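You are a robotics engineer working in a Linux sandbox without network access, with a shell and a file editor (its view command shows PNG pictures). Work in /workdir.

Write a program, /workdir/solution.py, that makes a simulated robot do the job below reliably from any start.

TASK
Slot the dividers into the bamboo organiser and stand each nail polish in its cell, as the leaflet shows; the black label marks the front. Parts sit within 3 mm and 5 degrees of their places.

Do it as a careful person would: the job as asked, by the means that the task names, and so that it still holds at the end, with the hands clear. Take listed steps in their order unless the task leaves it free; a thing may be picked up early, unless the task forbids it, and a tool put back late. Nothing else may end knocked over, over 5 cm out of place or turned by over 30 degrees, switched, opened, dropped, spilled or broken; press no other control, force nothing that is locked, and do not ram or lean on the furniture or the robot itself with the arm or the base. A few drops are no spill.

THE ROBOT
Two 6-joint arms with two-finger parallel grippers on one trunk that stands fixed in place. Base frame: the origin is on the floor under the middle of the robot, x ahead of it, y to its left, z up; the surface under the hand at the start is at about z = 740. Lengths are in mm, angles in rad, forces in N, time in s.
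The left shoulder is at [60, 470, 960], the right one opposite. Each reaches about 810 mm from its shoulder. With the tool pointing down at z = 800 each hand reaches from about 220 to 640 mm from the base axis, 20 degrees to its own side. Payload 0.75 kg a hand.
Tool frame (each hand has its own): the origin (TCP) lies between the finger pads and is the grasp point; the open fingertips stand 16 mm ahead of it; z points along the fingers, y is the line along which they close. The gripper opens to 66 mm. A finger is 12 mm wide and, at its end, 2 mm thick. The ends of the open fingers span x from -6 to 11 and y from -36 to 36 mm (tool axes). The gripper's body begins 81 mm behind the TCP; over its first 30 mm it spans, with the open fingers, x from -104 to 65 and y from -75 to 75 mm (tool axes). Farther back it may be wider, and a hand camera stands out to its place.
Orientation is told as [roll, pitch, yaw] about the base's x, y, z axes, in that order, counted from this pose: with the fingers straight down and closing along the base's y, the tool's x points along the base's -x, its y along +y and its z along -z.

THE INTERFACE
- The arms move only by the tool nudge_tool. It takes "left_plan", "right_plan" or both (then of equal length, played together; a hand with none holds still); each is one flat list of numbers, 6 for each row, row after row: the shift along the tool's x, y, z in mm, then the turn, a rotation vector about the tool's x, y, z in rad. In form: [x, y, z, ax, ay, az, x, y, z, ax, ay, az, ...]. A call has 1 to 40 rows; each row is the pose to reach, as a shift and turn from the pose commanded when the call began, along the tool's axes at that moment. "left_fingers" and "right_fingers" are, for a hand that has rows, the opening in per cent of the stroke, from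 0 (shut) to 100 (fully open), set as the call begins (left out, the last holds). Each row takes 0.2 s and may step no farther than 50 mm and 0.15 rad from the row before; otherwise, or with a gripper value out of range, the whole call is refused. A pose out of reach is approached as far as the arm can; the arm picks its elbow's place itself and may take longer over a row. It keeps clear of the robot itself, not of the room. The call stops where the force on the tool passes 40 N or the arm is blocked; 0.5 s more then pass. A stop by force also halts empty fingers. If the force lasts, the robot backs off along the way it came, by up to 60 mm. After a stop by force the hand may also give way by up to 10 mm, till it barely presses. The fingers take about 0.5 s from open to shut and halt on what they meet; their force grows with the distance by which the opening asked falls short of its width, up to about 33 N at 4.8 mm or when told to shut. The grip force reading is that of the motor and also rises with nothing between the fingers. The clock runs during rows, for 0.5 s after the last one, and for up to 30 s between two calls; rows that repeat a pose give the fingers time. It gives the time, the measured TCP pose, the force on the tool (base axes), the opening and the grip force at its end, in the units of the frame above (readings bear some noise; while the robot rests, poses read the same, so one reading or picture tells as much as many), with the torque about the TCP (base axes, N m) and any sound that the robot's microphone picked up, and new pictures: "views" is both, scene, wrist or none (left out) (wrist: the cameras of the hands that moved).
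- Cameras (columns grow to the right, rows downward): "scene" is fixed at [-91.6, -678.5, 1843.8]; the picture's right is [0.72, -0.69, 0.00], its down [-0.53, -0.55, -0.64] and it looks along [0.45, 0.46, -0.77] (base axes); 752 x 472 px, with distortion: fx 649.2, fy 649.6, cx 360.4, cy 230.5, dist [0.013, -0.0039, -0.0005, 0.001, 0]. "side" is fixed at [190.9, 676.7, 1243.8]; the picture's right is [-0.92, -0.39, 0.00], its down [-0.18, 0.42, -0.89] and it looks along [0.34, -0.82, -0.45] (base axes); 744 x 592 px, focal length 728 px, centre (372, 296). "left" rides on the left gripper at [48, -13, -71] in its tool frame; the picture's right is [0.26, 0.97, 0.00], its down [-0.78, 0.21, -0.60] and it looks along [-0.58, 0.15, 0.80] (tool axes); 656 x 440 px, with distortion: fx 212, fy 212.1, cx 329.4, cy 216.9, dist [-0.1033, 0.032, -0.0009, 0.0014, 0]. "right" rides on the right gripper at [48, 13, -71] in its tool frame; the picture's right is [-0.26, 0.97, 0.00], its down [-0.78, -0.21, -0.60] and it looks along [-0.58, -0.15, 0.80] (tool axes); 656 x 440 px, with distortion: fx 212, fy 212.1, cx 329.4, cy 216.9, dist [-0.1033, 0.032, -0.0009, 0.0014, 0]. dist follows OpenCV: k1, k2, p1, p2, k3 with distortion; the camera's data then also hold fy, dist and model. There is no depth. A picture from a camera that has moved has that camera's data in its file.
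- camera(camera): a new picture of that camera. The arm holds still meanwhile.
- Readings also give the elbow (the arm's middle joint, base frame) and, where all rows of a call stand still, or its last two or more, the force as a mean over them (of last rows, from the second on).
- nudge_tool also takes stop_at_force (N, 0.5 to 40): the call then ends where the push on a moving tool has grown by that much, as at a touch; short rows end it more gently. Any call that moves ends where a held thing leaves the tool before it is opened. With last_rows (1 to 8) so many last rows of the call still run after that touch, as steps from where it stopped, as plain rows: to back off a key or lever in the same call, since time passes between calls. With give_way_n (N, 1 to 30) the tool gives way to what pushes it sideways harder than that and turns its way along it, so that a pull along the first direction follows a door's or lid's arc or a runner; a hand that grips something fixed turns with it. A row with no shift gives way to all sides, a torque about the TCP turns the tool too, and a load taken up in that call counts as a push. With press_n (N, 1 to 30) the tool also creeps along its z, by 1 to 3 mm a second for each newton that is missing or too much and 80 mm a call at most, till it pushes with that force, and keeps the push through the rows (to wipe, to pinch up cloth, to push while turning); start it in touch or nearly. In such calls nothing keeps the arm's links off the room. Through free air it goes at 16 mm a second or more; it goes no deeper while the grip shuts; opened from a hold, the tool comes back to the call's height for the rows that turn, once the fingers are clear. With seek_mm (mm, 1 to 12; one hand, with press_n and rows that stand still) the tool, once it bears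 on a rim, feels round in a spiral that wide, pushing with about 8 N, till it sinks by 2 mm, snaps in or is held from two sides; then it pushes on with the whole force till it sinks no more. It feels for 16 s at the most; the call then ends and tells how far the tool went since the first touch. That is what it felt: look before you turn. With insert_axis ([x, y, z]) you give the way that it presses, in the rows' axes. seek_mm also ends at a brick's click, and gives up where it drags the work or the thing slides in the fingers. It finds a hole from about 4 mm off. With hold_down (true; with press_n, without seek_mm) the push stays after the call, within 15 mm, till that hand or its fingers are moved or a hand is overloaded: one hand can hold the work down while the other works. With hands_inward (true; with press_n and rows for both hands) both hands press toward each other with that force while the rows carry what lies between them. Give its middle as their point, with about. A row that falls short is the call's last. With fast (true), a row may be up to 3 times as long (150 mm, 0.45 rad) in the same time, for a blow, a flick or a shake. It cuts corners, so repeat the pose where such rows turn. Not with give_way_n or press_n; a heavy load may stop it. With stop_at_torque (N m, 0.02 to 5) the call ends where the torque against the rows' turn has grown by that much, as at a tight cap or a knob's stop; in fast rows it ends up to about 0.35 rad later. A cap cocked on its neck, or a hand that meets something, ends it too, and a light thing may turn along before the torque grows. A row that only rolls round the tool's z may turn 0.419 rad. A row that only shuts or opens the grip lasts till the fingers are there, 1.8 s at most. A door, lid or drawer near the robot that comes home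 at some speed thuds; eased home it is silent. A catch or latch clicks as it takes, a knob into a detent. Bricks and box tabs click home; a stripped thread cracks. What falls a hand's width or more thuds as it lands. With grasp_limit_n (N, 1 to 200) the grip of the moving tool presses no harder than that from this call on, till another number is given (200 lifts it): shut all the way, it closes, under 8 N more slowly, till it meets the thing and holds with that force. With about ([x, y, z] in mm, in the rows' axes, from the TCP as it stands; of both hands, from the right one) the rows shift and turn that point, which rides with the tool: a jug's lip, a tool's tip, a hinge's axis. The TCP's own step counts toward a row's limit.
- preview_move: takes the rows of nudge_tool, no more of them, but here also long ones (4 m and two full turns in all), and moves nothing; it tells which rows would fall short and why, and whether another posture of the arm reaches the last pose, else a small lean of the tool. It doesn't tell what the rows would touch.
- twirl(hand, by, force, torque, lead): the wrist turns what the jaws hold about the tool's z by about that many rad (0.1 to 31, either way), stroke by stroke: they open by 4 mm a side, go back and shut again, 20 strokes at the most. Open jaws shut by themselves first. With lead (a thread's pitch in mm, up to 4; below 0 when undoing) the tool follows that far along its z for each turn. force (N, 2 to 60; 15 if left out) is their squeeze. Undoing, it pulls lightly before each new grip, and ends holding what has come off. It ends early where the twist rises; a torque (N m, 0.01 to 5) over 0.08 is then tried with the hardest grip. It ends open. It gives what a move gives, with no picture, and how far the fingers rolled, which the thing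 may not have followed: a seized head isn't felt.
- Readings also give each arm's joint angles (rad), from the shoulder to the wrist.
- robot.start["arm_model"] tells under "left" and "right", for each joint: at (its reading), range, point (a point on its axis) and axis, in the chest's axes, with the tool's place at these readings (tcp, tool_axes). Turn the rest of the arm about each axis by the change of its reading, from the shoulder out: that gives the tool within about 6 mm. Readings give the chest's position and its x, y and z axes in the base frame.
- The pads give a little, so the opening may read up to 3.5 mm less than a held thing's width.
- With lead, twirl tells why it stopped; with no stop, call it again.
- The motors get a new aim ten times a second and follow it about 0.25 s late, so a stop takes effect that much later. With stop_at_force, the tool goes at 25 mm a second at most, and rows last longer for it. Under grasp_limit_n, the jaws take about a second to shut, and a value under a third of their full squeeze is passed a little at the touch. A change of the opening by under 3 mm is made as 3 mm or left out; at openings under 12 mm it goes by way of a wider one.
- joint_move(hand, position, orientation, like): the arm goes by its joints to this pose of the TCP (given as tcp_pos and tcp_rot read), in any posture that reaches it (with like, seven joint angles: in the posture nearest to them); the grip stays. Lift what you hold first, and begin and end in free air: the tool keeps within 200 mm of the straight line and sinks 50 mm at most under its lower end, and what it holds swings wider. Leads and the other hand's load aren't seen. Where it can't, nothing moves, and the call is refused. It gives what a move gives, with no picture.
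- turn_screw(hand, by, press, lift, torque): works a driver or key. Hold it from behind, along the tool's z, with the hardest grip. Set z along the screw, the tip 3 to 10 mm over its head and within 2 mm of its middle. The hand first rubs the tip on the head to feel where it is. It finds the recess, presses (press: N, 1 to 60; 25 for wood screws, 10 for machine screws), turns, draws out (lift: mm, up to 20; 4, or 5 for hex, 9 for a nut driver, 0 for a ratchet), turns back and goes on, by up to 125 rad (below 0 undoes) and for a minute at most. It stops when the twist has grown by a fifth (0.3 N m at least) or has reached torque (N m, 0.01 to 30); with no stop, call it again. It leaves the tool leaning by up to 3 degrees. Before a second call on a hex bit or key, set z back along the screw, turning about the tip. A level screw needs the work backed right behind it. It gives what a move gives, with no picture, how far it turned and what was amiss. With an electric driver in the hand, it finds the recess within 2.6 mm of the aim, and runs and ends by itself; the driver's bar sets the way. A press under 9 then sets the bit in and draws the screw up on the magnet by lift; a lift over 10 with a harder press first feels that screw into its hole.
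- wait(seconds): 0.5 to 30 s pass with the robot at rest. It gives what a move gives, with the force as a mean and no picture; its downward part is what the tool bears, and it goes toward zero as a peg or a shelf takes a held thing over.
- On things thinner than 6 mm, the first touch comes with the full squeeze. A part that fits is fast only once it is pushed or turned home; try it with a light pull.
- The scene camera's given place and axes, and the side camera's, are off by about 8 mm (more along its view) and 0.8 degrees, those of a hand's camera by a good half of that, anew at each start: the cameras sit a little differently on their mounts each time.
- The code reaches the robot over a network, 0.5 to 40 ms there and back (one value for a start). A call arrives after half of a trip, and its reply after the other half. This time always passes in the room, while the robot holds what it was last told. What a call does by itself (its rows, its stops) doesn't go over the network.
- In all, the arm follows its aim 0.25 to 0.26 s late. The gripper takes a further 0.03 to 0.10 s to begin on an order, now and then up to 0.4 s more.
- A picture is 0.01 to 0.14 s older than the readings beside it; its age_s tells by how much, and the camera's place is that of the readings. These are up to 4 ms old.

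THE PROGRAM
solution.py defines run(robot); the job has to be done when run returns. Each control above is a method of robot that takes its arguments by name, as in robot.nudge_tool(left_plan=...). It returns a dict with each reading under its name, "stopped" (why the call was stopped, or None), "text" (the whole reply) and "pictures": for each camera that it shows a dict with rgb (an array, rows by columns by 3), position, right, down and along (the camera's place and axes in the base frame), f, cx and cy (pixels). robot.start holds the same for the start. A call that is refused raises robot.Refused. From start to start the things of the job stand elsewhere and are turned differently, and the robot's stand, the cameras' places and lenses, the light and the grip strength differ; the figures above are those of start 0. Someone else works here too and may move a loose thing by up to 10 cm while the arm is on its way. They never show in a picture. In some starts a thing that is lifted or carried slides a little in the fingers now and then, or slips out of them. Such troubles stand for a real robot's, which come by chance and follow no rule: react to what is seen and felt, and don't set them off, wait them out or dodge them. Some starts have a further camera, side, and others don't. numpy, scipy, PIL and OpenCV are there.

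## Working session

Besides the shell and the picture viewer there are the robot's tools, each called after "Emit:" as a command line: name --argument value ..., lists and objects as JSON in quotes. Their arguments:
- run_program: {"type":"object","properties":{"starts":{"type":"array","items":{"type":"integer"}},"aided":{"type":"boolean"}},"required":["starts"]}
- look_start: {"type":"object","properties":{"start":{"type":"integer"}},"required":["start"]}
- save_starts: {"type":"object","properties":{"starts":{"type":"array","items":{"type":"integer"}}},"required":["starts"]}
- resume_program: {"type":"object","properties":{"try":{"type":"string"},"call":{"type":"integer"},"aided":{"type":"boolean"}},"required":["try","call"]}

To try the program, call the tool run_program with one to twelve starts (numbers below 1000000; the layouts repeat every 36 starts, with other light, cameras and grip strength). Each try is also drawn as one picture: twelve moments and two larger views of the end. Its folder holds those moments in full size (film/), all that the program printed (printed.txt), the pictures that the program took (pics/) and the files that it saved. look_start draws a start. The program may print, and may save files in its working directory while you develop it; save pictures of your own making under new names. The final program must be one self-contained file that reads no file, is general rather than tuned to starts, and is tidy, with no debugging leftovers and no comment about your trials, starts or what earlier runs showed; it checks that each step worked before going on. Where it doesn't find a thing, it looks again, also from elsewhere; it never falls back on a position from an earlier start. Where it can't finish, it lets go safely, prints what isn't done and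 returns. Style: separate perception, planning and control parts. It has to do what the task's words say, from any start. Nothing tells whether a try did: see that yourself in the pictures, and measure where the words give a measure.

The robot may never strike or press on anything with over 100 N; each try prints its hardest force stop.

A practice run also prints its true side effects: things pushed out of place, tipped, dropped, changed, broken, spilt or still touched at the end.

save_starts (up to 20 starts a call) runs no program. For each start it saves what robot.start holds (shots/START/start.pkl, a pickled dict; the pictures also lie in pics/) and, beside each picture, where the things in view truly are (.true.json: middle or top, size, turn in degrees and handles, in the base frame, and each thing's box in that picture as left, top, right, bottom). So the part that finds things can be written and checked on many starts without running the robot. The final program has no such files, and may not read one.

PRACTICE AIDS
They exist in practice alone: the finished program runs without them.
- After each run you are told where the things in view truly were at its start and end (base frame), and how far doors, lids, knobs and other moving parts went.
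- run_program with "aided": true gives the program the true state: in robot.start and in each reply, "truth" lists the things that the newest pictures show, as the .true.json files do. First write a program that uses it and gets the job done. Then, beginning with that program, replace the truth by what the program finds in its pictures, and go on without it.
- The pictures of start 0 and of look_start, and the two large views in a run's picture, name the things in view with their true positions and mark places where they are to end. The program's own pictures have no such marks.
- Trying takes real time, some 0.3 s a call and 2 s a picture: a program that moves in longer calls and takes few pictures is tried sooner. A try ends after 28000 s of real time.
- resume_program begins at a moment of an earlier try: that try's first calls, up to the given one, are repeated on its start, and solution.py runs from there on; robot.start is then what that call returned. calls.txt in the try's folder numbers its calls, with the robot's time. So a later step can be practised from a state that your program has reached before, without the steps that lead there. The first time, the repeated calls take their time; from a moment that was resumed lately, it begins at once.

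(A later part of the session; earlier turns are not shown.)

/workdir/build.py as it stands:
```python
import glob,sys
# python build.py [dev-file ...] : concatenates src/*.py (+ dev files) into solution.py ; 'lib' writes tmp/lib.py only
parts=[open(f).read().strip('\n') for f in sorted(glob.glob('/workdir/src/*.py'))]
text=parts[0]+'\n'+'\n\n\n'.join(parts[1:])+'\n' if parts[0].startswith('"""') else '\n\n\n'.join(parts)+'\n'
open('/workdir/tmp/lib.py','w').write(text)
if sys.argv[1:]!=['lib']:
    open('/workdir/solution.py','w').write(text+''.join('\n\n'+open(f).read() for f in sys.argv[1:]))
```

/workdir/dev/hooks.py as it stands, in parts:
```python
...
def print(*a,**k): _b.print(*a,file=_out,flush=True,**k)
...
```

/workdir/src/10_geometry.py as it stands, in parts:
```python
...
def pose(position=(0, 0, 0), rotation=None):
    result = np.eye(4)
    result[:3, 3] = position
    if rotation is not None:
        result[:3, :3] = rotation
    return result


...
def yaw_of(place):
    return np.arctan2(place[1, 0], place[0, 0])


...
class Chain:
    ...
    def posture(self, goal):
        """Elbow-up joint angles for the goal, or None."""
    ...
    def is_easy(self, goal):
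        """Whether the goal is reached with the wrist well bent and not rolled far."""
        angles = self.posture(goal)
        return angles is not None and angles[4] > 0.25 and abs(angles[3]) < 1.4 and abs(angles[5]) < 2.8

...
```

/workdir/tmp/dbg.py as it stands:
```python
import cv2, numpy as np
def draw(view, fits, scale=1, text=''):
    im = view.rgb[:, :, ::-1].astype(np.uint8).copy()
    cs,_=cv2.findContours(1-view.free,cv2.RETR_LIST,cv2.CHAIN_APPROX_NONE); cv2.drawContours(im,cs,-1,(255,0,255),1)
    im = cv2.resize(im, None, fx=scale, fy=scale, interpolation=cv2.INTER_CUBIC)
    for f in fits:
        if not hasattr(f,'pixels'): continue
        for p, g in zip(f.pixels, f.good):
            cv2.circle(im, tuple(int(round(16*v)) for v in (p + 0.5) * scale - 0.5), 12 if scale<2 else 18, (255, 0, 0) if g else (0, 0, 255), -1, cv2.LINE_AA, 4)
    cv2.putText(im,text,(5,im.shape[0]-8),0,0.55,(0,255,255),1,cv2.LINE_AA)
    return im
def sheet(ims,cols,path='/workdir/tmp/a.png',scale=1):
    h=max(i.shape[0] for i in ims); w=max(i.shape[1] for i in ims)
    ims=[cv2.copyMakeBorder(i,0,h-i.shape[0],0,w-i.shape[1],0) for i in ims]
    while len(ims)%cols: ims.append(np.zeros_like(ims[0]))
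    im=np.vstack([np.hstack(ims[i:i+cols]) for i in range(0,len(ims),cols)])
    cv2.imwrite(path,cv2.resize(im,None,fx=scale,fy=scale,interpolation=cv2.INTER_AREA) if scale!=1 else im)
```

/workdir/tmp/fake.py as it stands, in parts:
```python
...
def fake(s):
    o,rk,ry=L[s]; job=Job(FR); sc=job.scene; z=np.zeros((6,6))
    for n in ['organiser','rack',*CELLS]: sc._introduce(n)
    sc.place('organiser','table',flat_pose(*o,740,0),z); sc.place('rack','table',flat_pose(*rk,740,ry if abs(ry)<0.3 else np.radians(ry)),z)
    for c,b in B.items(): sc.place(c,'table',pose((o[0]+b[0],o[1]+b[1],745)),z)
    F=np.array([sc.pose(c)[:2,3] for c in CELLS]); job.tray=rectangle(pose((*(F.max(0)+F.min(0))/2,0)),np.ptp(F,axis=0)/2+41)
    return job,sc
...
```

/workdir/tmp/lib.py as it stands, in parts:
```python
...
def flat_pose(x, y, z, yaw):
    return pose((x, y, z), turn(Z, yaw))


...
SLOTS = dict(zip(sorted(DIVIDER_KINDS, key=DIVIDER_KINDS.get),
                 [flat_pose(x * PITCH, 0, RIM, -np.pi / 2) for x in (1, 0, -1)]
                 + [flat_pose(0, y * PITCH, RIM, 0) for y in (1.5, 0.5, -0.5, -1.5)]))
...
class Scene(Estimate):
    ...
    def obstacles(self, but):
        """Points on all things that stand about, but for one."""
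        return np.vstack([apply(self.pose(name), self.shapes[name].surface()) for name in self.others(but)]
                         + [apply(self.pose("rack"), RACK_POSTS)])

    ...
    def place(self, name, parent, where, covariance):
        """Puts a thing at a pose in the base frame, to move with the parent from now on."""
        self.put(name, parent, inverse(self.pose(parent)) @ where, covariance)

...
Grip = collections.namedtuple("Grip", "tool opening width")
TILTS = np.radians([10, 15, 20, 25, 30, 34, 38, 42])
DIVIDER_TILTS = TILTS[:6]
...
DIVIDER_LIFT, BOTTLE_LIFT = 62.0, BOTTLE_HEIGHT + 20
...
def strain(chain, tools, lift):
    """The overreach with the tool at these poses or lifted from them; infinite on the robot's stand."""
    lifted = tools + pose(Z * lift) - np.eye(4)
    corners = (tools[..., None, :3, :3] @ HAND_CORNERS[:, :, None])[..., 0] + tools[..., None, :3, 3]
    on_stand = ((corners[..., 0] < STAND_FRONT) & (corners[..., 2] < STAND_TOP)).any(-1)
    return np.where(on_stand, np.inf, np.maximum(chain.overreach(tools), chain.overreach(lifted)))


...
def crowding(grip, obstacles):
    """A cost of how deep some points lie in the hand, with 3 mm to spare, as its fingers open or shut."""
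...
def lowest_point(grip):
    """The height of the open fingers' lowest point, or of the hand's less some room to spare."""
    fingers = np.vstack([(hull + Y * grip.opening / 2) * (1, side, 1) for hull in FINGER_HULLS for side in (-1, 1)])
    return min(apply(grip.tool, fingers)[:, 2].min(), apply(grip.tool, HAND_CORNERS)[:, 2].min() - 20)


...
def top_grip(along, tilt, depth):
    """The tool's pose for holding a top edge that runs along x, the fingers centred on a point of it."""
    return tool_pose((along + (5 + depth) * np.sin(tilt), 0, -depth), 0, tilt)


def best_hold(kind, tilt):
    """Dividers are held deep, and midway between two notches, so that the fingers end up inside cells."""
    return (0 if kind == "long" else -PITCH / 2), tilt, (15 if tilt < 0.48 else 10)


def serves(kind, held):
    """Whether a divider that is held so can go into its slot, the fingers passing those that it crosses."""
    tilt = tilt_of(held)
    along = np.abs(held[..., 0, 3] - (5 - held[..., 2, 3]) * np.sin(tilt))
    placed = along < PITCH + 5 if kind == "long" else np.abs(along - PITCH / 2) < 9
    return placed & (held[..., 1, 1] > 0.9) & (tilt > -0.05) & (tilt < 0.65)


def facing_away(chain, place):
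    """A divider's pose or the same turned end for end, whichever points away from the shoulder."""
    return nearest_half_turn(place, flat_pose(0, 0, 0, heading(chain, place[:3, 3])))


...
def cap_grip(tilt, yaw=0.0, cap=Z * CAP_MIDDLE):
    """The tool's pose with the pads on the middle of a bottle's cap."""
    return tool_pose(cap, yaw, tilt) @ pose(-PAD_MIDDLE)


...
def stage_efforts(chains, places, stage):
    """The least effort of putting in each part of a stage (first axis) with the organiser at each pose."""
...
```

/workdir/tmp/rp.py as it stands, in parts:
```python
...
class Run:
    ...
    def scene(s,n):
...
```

View /workdir/tmp/a.png

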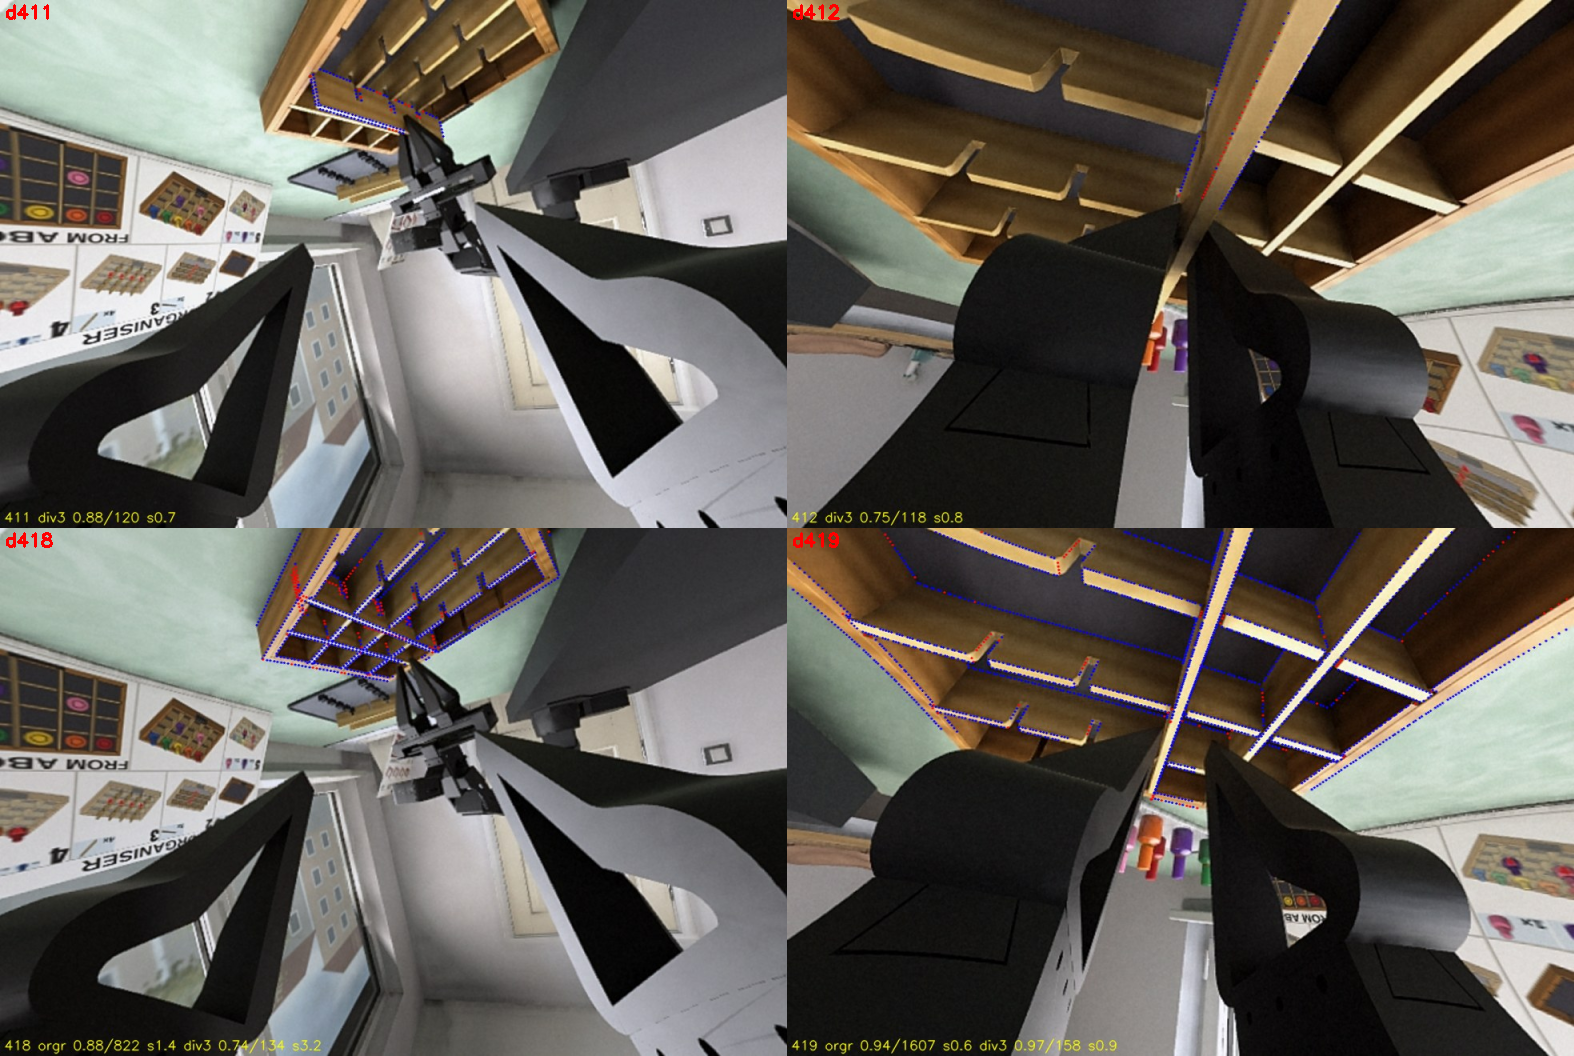

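```bash
cd /workdir && python build.py lib && cat > tmp/t31.py <<'E'
from rp import *
R=Run('028_start62')
for n in (264,283,392):
    n=max(k for k in R.order if k<=n)
    sc,v=R.scene(n); ch=sc.chains['left']; name='divider 3'
    print(n,'org',sc.pose('organiser')[:3,3],np.degrees(yaw_of(sc.pose('organiser'))),'efforts',stage_efforts(sc.chains,sc.pose('organiser'),'short'))
    slot=facing_away(ch,sc.pose('organiser')@SLOTS[name]); place=sc.pose(name); print(place[:3,3],place[:3,0])
    for t in DIVIDER_TILTS:
        h=top_grip(*best_hold('short',t)); p=facing_away(ch,place)
        g=Grip(p@h,19,5)
        print('  tilt %.0f'%np.degrees(t),'slot',strain(ch,slot@h,DIVIDER_LIFT).round(1),'here',strain(ch,p@h,DIVIDER_LIFT).round(1),'easy',ch.is_easy(p@h),'crowd',round(crowding(g,sc.obstacles(name))),'low',lowest_point(g).round(),'serves',serves('short',h), ch.posture(p@h))
E
cd tmp && python t31.py; sed -n 100,211p ../src/10_geometry.py
```

```text
264 org [ 364.4  -142.01  741.75] -63.28647328441491 efforts [31.9  30.   30.   46.03]
[381.58 193.48 790.47] [ 0.92 -0.38  0.09]
  tilt 10 slot 34.5 here -211.4 easy True crowd 0 low 756.0 serves True [ 0.79  0.43  2.07 -0.32  0.43  0.68]
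  tilt 15 slot 20.2 here -216.0 easy True crowd 0 low 756.0 serves True [ 0.81  0.42  2.13 -0.55  0.33  0.91]
  tilt 20 slot 6.8 here -216.8 easy True crowd 0 low 756.0 serves True [ 0.82  0.41  2.18 -0.92  0.26  1.3 ]
  tilt 25 slot -5.5 here -213.5 easy False crowd 0 low 756.0 serves True [ 0.84  0.42  2.23 -1.45  0.25  1.83]
  tilt 30 slot -20.4 here -211.4 easy False crowd 0 low 761.0 serves True [ 0.87  0.41  2.28 -1.87  0.31  2.27]
  tilt 34 slot -28.5 here -203.4 easy False crowd 0 low 761.0 serves True [ 0.88  0.42  2.31 -2.11  0.38  2.52]
276 org [ 364.61 -141.93  741.63] -63.312891054661506 efforts [32.04 30.   30.   46.01]
[280.07 150.97 824.18] [ 0.2  -0.98  0.  ]
  tilt 10 slot 34.6 here -246.3 easy True crowd 0 low 792.0 serves True [ 0.9   0.28  2.15  0.15  0.56 -0.59]
  tilt 15 slot 20.3 here -260.4 easy True crowd 0 low 792.0 serves True [ 0.88  0.26  2.2   0.28  0.46 -0.72]
  tilt 20 slot 6.9 here -264.1 easy True crowd 0 low 792.0 serves True [ 0.86  0.24  2.26  0.48  0.37 -0.94]
  tilt 25 slot -5.5 here -259.4 easy True crowd 0 low 791.0 serves True [ 0.83  0.23  2.31  0.8   0.31 -1.27]
  tilt 30 slot -20.4 here -256.3 easy True crowd 0 low 796.0 serves True [ 0.8   0.22  2.36  1.19  0.29 -1.68]
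  tilt 34 slot -28.5 here -248.9 easy False crowd 0 low 797.0 serves True [ 0.78  0.22  2.4   1.54  0.31 -2.05]
392 org [ 366.44 -139.75  742.83] -63.408719585569564 efforts [30.42 30.   30.   30.77]
[279.89 150.45 780.02] [ 0.2  -0.98  0.  ]
  tilt 10 slot 33.0 here -221.0 easy True crowd 0 low 748.0 serves True [ 0.91  0.4   2.16  0.17  0.43 -0.62]
  tilt 15 slot 18.7 here -223.2 easy True crowd 0 low 748.0 serves True [ 0.88  0.39  2.21  0.37  0.33 -0.82]
  tilt 20 slot 5.3 here -221.2 easy False crowd 0 low 747.0 serves True [ 0.86  0.38  2.27  0.72  0.25 -1.19]
  tilt 25 slot -7.1 here -215.4 easy False crowd 0 low 747.0 serves True [ 0.84  0.38  2.31  1.28  0.22 -1.76]
  tilt 30 slot -22.0 here inf easy False crowd 0 low 752.0 serves True [ 0.81  0.37  2.36  1.75  0.27 -2.25]
  tilt 34 slot -30.1 here inf easy False crowd 0 low 752.0 serves True [ 0.79  0.38  2.4   2.02  0.34 -2.54]


def lattice(low, high, spacing):
    """Points that fill a box."""
    size = np.subtract(high, low)
    counts = np.maximum(np.rint(size / spacing), 1).astype(int)
    return low + (np.indices(counts).reshape(3, -1).T + 0.5) / counts * size


def adjoint(place):
    rotation = place[:3, :3]
    return np.block([[rotation, skew(place[:3, 3]) @ rotation], [np.zeros((3, 3)), rotation]])


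def spread(shift, degrees):
    """The covariance of a twist with these standard deviations."""
    return np.diag(np.r_[np.broadcast_to(shift, 3), np.radians(np.broadcast_to(degrees, 3))] ** 2)


def tool_pose(position, yaw, tilt=0.0):
    """The tool pointing down, its tip swung by tilt toward the heading yaw."""
    return pose(position, turn(Z, yaw) @ DOWNWARD @ turn(Y, -tilt))


class Chain:
    """The kinematics of one arm."""

    JOINTS = [0, 1, 3, 4, 5, 6]
    LEVER = np.r_[1, 1, 1, 200, 200, 200]
    MARGIN = np.array([0.1, 0.035, 0.3, 0.1, 0.06, 0.1])

    def __init__(self, model, chest):
        self.zero = np.array(model["at"])[self.JOINTS]
        self.low, self.high = np.array(model["range"])[self.JOINTS].T
        self.points = apply(chest, np.array(model["point"])[self.JOINTS])
        self.axes = unit(np.array(model["axis"])[self.JOINTS] @ chest[:3, :3].T)
        self.home = chest @ pose(model["tcp"], Rotation.from_matrix(np.array(model["tool_axes"]).T).as_matrix())
        self.shoulder = self.points[1]
        self.wrist = apply(inverse(self.home), self.points[4])
        upper_arm = turn(self.axes[1], self.high[1] - 0.08 - self.zero[1]) @ (self.points[2] - self.shoulder)
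        self.lowest_elbow = np.array([np.hypot(*upper_arm[:2]), upper_arm[2]])
        self.forearm = np.linalg.norm(self.points[4] - self.points[2])

    def forward(self, angles):
        """The tool's pose, and the joints' twists in the base frame as columns."""
        place, twists = np.eye(4), np.zeros((6, 6))
        for i, (axis, point, angle) in enumerate(zip(self.axes, self.points, angles - self.zero)):
            twists[3:, i] = place[:3, :3] @ axis
            twists[:3, i] = skew(apply(place, point)) @ twists[3:, i]
            place = place @ turn_about(point, axis, angle)
        return place @ self.home, twists

    def refine(self, angles, position):
        """Coarse joint readings, changed as little as brings the tool to a finely read position."""
        place, twists = self.forward(angles)
        return angles + np.linalg.pinv((adjoint(pose(-place[:3, 3])) @ twists)[:3]) @ (position - place[:3, 3])

    def solve(self, goal, angles):
        """The joint angles near the given ones that reach the goal, or None."""
        angles = np.array(angles, float)
        for _ in range(40):
            place, twists = self.forward(angles)
            error = gap(place, goal) * self.LEVER
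            if np.abs(error).max() < 0.01:
                inside = (angles > self.low + self.MARGIN).all() and (angles < self.high - self.MARGIN).all()
                return angles if inside else None
            jacobian = adjoint(pose(-place[:3, 3])) @ twists * self.LEVER[:, None]
            step = np.linalg.solve(jacobian.T @ jacobian + np.eye(6), jacobian.T @ error)
            angles += step * min(1.0, 0.35 / np.abs(step).max())
        return None

    def posture(self, goal):
        """Elbow-up joint angles for the goal, or None."""
        offset = apply(goal, self.wrist) - self.shoulder
        zero_heading = np.arctan2(*np.cross(self.axes[1], Z)[1::-1])
        for flip in (0, np.pi):
            waist = wrap(self.zero[0] + (np.arctan2(offset[1], offset[0]) - zero_heading + flip) * self.axes[0][2])
            seed = np.array([waist, 0.0, 1.3, 0.0, 1.3, 0.0])
            place = self.forward(seed)[0]
            if (place[:3, 3] - self.shoulder)[:2] @ offset[:2] > 0:
                seed[5] = yaw_of(inverse(goal) @ place)
                return self.solve(goal, seed)
        return None

    def is_easy(self, goal):
        """Whether the goal is reached with the wrist well bent and not rolled far."""
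        angles = self.posture(goal)
        return angles is not None and angles[4] > 0.25 and abs(angles[3]) < 1.4 and abs(angles[5]) < 2.8

    def line(self, start, end, step):
        """Poses on a straight line, closer at its ends. Where turning evenly would wring the wrist, they turn as the joints do."""
        def parts(length):
            return (1 - np.cos(np.linspace(0, np.pi, int(1.5 * length / step) + 3)[1:])) / 2

        poses = [blend(start, end, part) for part in parts(distance(start, end))]
        first, last = self.posture(start), self.posture(end)
        swing = 0 if first is None or last is None else np.abs(last - first).max()
        if swing < 1.2 or all(map(self.is_easy, poses)) and np.abs(np.diff([first, *map(self.posture, poses)], axis=0)).max() < 0.5:
            return poses
        return [pose(blend(start, end, part)[:3, 3], self.forward(first + (last - first) * part)[0][:3, :3])
                for part in parts(max(distance(start, end), 200 * swing))]

    def excess(self, radius, height):
        """How far a wrist so far out from the shoulder and over it is beyond what elbow and shoulder allow."""
        by_elbow = np.hypot(radius, height) - 0.989 * (np.linalg.norm(self.lowest_elbow) + self.forearm)
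        by_shoulder = np.hypot(np.maximum(radius - self.lowest_elbow[0], 0), np.minimum(height - self.lowest_elbow[1], 0))
        return np.maximum(by_elbow, by_shoulder - self.forearm)

    def overreach(self, tools):
        """How far these poses of the tool are beyond reach; below zero within it."""
        wrist = tools[..., :3, :3] @ self.wrist + tools[..., :3, 3] - self.shoulder
        return self.excess(np.linalg.norm(wrist[..., :2], axis=-1), wrist[..., 2])
```

```bash
cd /workdir/tmp && cat > t32.py <<'E'
from fake import *
job,sc=fake(26); ch=sc.chains['left']
for ang in (-70,-40,0):
  for t in DIVIDER_TILTS:
    ok=[]
    for r in range(300,720,10):
        a=np.radians(ang); p=flat_pose(60+r*np.cos(a),470+r*np.sin(a),780,a)@top_grip(*best_hold('short',t))
        if strain(ch,p,DIVIDER_LIFT)<0 and ch.is_easy(p): ok.append(r)
    print(ang,round(np.degrees(t)),ok[0],ok[-1])
ch=sc.chains['right']
for t in TILTS:
    ok=[]
    for r in range(250,760,10):
        a=np.radians(30); p=flat_pose(60+r*np.cos(a),-470+r*np.sin(a),740,a)@cap_grip(t)
        if strain(ch,p,BOTTLE_LIFT)<0 and ch.is_easy(p): ok.append(r)
    print('bottle',round(np.degrees(t)),ok[0],ok[-1])
E
python t32.py
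```

```text
Traceback (most recent call last):
  File "/workdir/tmp/t32.py", line 9, in <module>
    print(ang,round(np.degrees(t)),ok[0],ok[-1])
                                   ~~^^^
IndexError: list index out of range
```

```bash
cd /workdir/tmp && sed -i 's/ok\[0\],ok\[-1\]/ok[:1],ok[-1:]/' t32.py && python t32.py
```

```text
-70 10 [] []
-70 15 [] []
-70 20 [670] [670]
-70 25 [670] [680]
-70 30 [680] [700]
-70 34 [680] [710]
-40 10 [320] [640]
-40 15 [390] [660]
-40 20 [450] [670]
-40 25 [510] [680]
-40 30 [570] [700]
-40 34 [610] [710]
0 10 [320] [640]
0 15 [390] [660]
0 20 [450] [670]
0 25 [510] [680]
0 30 [570] [700]
0 34 [610] [710]
bottle 10 [250] [610]
bottle 15 [250] [630]
bottle 20 [350] [650]
bottle 25 [440] [670]
bottle 30 [510] [680]
bottle 34 [560] [700]
bottle 38 [610] [710]
bottle 42 [650] [720]
```

View /workdir/start0/pics/000_scene.png

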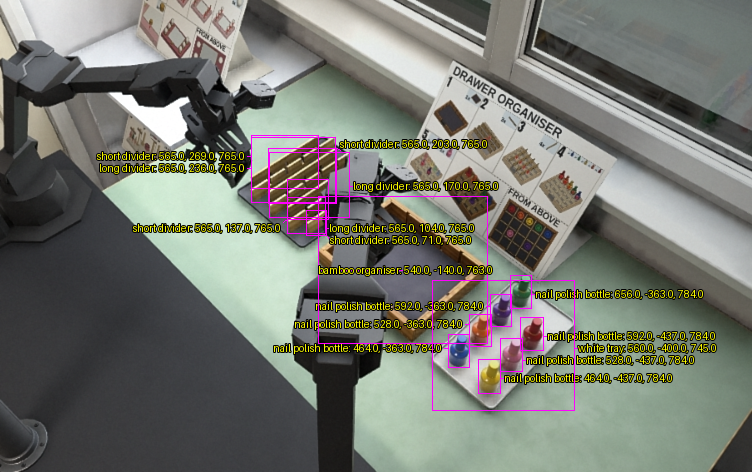

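```bash
cd /workdir && cat src/20_models.py | sed -n 1,60p; cat src/30_vision.py | sed -n 150,304p
```

```text
# --------------------------------------------------------------------------------------------------
# Models: the parts, the hand and the leaflet's plan.
# The organiser's frame lies on the table under its middle, with x from the label to the back.
# A divider's frame is the middle of its top edge, with x along it. A bottle's is its foot.
# --------------------------------------------------------------------------------------------------

TABLE, TRAY_FLOOR = 740.0, 5.0
ORGANISER_HALF = np.array([111.5, 137.0])
WALL, RIB, RIM, FLOOR, PITCH = 8.0, 4.0, 46.0, 6.0, 51.0
DIVIDER_HALF = {"long": 128.5, "short": 103.0}
DIVIDER_HEIGHT, DIVIDER_THICKNESS, NOTCH, NOTCH_MOUTH = 40.0, 5.0, 5.7, 8.0
DIVIDER_KINDS = {f"divider {i + 1}": kind for i, kind in enumerate(["short", "long"] * 3 + ["short"])}
RACK_HALF = np.array([140.0, 120.0])
RACK_PLACES = {name: pose((0, (i - 3) * 33, TRAY_FLOOR + DIVIDER_HEIGHT)) for i, name in enumerate(DIVIDER_KINDS)}
RACK_POSTS = np.array([(x, place[1, 3] + y, 18) for place in RACK_PLACES.values() for x in (-58, -46, 46, 58) for y in (-6, 6)])
BODY_RADIUS, CAP_RADIUS, CAP_MIDDLE, BOTTLE_HEIGHT = 18.0, 9.0, 60.0, 78.0
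BOTTLE_PROFILE = np.array([(0, 0.3), (17.9, 0.3), (17.9, 33.5), (16.7, 36.3), (9.7, 42), (8.4, 77.8), (0, 77.9)])
FULL_OPENING, PAD_MIDDLE = 66.0, np.array([3.0, 0, 8])

# The leaflet: long dividers first, then the short ones, then the bottles.
SLOTS = dict(zip(sorted(DIVIDER_KINDS, key=DIVIDER_KINDS.get),
                 [flat_pose(x * PITCH, 0, RIM, -np.pi / 2) for x in (1, 0, -1)]
                 + [flat_pose(0, y * PITCH, RIM, 0) for y in (1.5, 0.5, -0.5, -1.5)]))
CELLS = {colour: pose((x * PITCH, y * PITCH, FLOOR)) for colour, x, y in (
    ("red", 1.5, 2), ("orange", 1.5, 1), ("yellow", 1.5, 0), ("green", 1.5, -1), ("blue", 1.5, -2),
    ("pink", -0.5, 1), ("purple", -0.5, -1))}
PARTS = {**SLOTS, **CELLS}

# Hue, its tolerance (degrees) and the least saturation.
TINTS = {"red": (2, 10, 0.5), "orange": (21, 9, 0.52), "yellow": (49, 10, 0.5), "green": (128, 28, 0.3),
         "blue": (218, 18, 0.42), "purple": (273, 22, 0.3), "pink": (336, 14, 0.15), "bamboo": (38, 22, 0.22)}

# Kinds of edge: of a lit top face, against what lies behind, of a notch, of wood on the lining, of a finger, of a bottle.
TOP, OUTLINE, CUT, BORDER, DARK, PAINT = range(6)


def title(name):
    return f"the {name} bottle" if name in CELLS else f"{DIVIDER_KINDS[name]} {name}" if name in SLOTS else f"the {name}"


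def middle_of(name):
    return Z * (BOTTLE_HEIGHT if name in CELLS else -DIVIDER_HEIGHT) / 2


class Shape:
    """Boxes that hide what lies behind them, and points on the edges that a picture shows."""

    def __init__(self):
        self.boxes, self.rows = np.zeros((0, 2, 3)), np.zeros((0, 13))

    def box(self, corner, opposite):
        self.boxes = np.concatenate([self.boxes, np.sort([corner, opposite], axis=0)[None]])

    def edge(self, start, end, face, outward, kind):
        """Points 1 mm apart on the edge where a face with this normal ends toward outward."""
        start, end = np.array(start, float), np.array(end, float)
        count = max(1, int(np.linalg.norm(end - start) - 1))
        along = unit(end - start)
        points = (start + end) / 2 + along * (np.arange(count) - (count - 1) / 2)[:, None]
        self.rows = np.vstack([self.rows, np.c_[points, np.tile(np.r_[along, face, outward, kind], (count, 1))]])
        scale = np.r_[1, 1, 1, 150, 150, 150]
        values, vectors = np.linalg.eigh(covariance * np.outer(scale, scale))
        basis = vectors * np.sqrt(np.maximum(values, 1e-6)) / scale[:, None]
        random = np.random.default_rng(0)
        for part in (1.0, 0.4, 0.15):
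            if not self._search(basis * part, random):
                break
        self._refine(basis, np.linalg.solve(basis, pose_twist(self.pose @ inverse(guess))))

    def _search(self, basis, random):
        """Moves to the pose within the prior whose edges respond best; tells whether the prior was wide."""
        probe = EdgeScan(self.view, self.shape, self.pose, self.others, 1, 6.0)
        if probe.count < 4:
            return False
        reach = float(np.clip(2.5 * np.percentile(np.linalg.norm(probe.jacobian @ basis, axis=1), 80), 3, 70))
        scan = EdgeScan(self.view, self.shape, self.pose, self.others, reach, 5.0 if probe.count > 40 else 2.5)
        if scan.count < 4:
            return False
        effect = scan.jacobian @ basis
        middle, rows = len(scan.offsets) // 2, np.arange(scan.count)
        curvature, axes = np.linalg.eigh(effect.T @ effect / scan.count)
        cloud, blur = random.standard_normal((1500, 6)), reach / 7
        while True:
            smooth = cv2.dilate(scan.response.astype(np.float32), np.ones((1, 2 * int(blur) + 1), np.uint8))
            smooth = cv2.GaussianBlur(smooth, (0, 1), max(blur / scan.STEP * 0.7, 0.5))
            smooth[:, [0, -1]] = 0.1
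            for _ in range(2):
                columns = np.clip(np.rint(cloud @ effect.T / scan.STEP).astype(int) + middle, 0, 2 * middle)
                best = cloud[np.argsort(0.003 * (cloud ** 2).sum(1) - smooth[rows, columns].mean(1))[:60]]
                scatter = axes / np.sqrt(np.maximum(curvature, 0) / (0.5 * blur) ** 2 + 6)
                cloud = np.vstack([best, np.repeat(best, 9, 0) + random.standard_normal((540, 6)) @ scatter.T])
            if blur < 1:
                self.pose = twist_pose(basis @ best[0]) @ self.pose
                return reach > 8
            blur *= 0.65

    def _refine(self, basis, moved):
        for reach, tolerance in ((4, 2.0), (3, 1.2), (2, 0.8), (2, 0.6)):
            scan = EdgeScan(self.view, self.shape, self.pose, self.others, reach)
            if scan.count < 8:
                return
            offset, strength = scan.peaks()
            effect, step = scan.jacobian @ basis, np.zeros(6)
            for _ in range(4):
                weight = strength / (1 + ((offset - effect @ step) / tolerance) ** 2) ** 2
                step = np.linalg.solve(effect.T @ (effect * weight[:, None]) + np.eye(6), effect.T @ (weight * offset) - moved)
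            moved = moved + step
            self.pose = twist_pose(basis @ step) @ self.pose
        residual = offset - effect @ step
        self.pixels, self.good = scan.pixels, (strength > 0.3) & (np.abs(residual) < 1.0)
        self.in_view, self.count, self.share = scan.count, int(self.good.sum()), float(self.good.mean())
        self.surprise = float(np.linalg.norm(moved))
        if isinstance(self.shape, BottleShape):
            self.share *= min(1.0, self._fill() / 0.3)
        orthogonal, self.matrix = np.linalg.qr(scan.jacobian * np.sqrt(weight)[:, None])
        self.target = orthogonal.T @ (residual * np.sqrt(weight))

    def _fill(self):
        """How much of what lies just inside a bottle's outline has its colour."""
        axis = self.view.project(apply(self.pose, np.outer([20, 30, 50, 60, 70], Z)))
        nearest = axis[np.linalg.norm(self.pixels[:, None] - axis, axis=2).argmin(1)]
        inside = np.stack([self.pixels + (nearest - self.pixels) * part for part in (0.25, 0.5)])
        return likeness(self.view.sample(inside), self.shape.colour).mean()


def table_grid(height, cell):
    x, y = np.meshgrid(np.arange(150, 860, cell), np.arange(-720, 720, cell), indexing="ij")
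    return np.stack([x, y, np.full(x.shape, height)], -1).astype(float)


def propose_wood(view, shape, count=6, cell=5.0):
    """Poses on the table where the picture's bamboo-coloured patches resemble the shape, best first."""
    grid = table_grid(TABLE + shape.boxes[..., 2].mean() + 8, cell)
    pixels = view.project(apply(inverse(view.place), grid))
    wood = np.where(view.is_free(pixels), view.sample(pixels, likeness(view.rgb, "bamboo")), 0.35).astype(np.float32)
    offsets = np.stack(np.meshgrid(*[np.arange(-44, 45) * cell] * 2, indexing="ij"), -1)
    yaws, scores = np.radians(np.arange(-90, 90, 7.5)), []
    for yaw in yaws:
        local = (offsets @ turn(Z, yaw)[:2, :2])[:, :, None]
        outside = np.maximum(np.maximum(shape.boxes[:, 0, :2] - local, local - shape.boxes[:, 1, :2]), 0)
        distance = np.linalg.norm(outside, axis=-1).min(-1)
        on, off = distance < 7, (distance > 28) & (distance < 60)
        scores.append(cv2.filter2D(wood, -1, (on / on.sum() - off / off.sum()).astype(np.float32)))
    scores, found = np.array(scores), []
    for _ in range(count):
        k, i, j = np.unravel_index(scores.argmax(), scores.shape)
        if scores[k, i, j] < 0.15:
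            break
        found.append(flat_pose(*grid[i, j, :2], TABLE, yaws[k]))
        scores[np.arange(k - 2, k + 3) % len(yaws), max(i - 4, 0):i + 5, max(j - 4, 0):j + 5] = -1
    return found


def propose_bottles(view, colour, count=3, cell=4.0):
    """Poses of a standing bottle whose outline this colour fills, and some behind them, as glare may hide its cap."""
    feet = table_grid(TABLE + TRAY_FLOOR, cell)
    toward = unit(view.place[:3, 3] - feet)
    across = unit(np.cross(Z, toward))
    upward = np.cross(toward, across)
    top, foot = Z * BOTTLE_HEIGHT + upward * CAP_RADIUS * toward[..., 2:], -upward * BODY_RADIUS * toward[..., 2:]
    inside = [Z * z + across * s for z, s in ((32, -12), (32, 12), (24, 0), (42, 0), (56, 0), (68, 0))]
    inside += [top - upward * 3, top - upward * 7]
    outside = [Z * z + across * s for z, s in ((20, -25), (20, 25), (50, -22), (50, 22), (72, -17), (72, 17))]
    outside += [top + upward * 10, foot - upward * 4, foot - upward * 10]
    image = likeness(view.rgb, colour) * view.free
    filled, spilt = (np.mean([view.sample(view.project(apply(inverse(view.place), feet + offset)), image) for offset in offsets], axis=0)
                     for offsets in (inside, outside))
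    scores, found = cv2.GaussianBlur(filled - spilt, (0, 0), 0.8), []
    for _ in range(count):
        i, j = np.unravel_index(scores.argmax(), scores.shape)
        if scores[i, j] < 0.35:
            break
        found += [pose(feet[i, j] + np.cross(Z, across[i, j]) * behind) for behind in (0, 10, 20)]
        scores[max(i - 5, 0):i + 6, max(j - 5, 0):j + 6] = -1
    return found


def unexplained(view, tint, known):
    """An image that is 1 where the tint shows, -1 where it does not, and 0 on the fingers and on these known points."""
    pixels = view.project(apply(inverse(view.place), known))
    covered = np.zeros_like(view.free)
    covered[tuple(np.rint(pixels[view.is_free(pixels)]).astype(int).T[::-1])] = 1
    return (2 * likeness(view.rgb, tint) - 1) * view.free * (1 - cv2.dilate(covered, np.ones((7, 7), np.uint8)))


def propose_dropped(views, shape, tint, known, near):
    """The pose near a point, however tilted, in which a shape covers most of what is unexplained in all the views; or None."""
    images, random = [unexplained(view, tint, known) for view in views], np.random.default_rng(0)

    def evidence(points, blur):
        return np.array([view.sample(view.project(apply(inverse(view.place), points)), cv2.GaussianBlur(image, (0, 0), blur))
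                         for view, image in zip(views, images)])

    def remoteness(places):
        return np.minimum(np.linalg.norm((places - near)[..., :2], axis=-1) / 400, 0.7) ** 2

    points = shape.filling(5.0)
    lying = pose(points.mean(0), turn(Y, -np.pi / 2 * isinstance(shape, BottleShape)))
    points = apply(inverse(lying), random.permutation(points)[:90])
    extent = np.ptp(points, axis=0) + 5
    grid = np.vstack([table_grid(TABLE + height, 6.0) for height in range(4, 70, 8)])
    scores = evidence(grid, 2.0).mean(0) - remoteness(grid)
    places = random.choice(grid[scores >= scores.max() - 0.25], 6000)
    angles = random.uniform(-np.pi, np.pi, places.shape) * (1, 0.08, 1) - np.outer(random.random(len(places)) < 0.2, Y) * np.pi / 2
    turns = Rotation.from_euler("xyz", angles)
    for size in np.geomspace(12, 0.8, 12):
        cloud = points @ turns.as_matrix().transpose(0, 2, 1) + places[:, None]
        areas = [np.abs(turns.inv().apply(unit(view.place[:3, 3] - places))) @ (extent.min() / extent) for view in views]
        sunk = np.maximum(TABLE + 1 - cloud[..., 2].min(1), 0)
        merits = (evidence(cloud, max(size / 3, 1)).mean(2) * np.minimum(areas, 1)).mean(0) - 0.02 * sunk - remoteness(places)
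        best = np.repeat(np.argsort(-merits)[:100], 15)
        noise = random.standard_normal((len(best), 6)) * size * (np.arange(len(best)) % 15 > 0)[:, None]
        places = places[best] + turns[best].apply(noise[:, :3] * (extent[0] / 160, 0.6, 0.6))
        turns = turns[best] * Rotation.from_rotvec(noise[:, 3:] / (25, extent[0] / 2, extent[0] / 2))
    return pose(places[0], turns[0].as_matrix()) @ inverse(lying) if merits.max() > 0 else None
```

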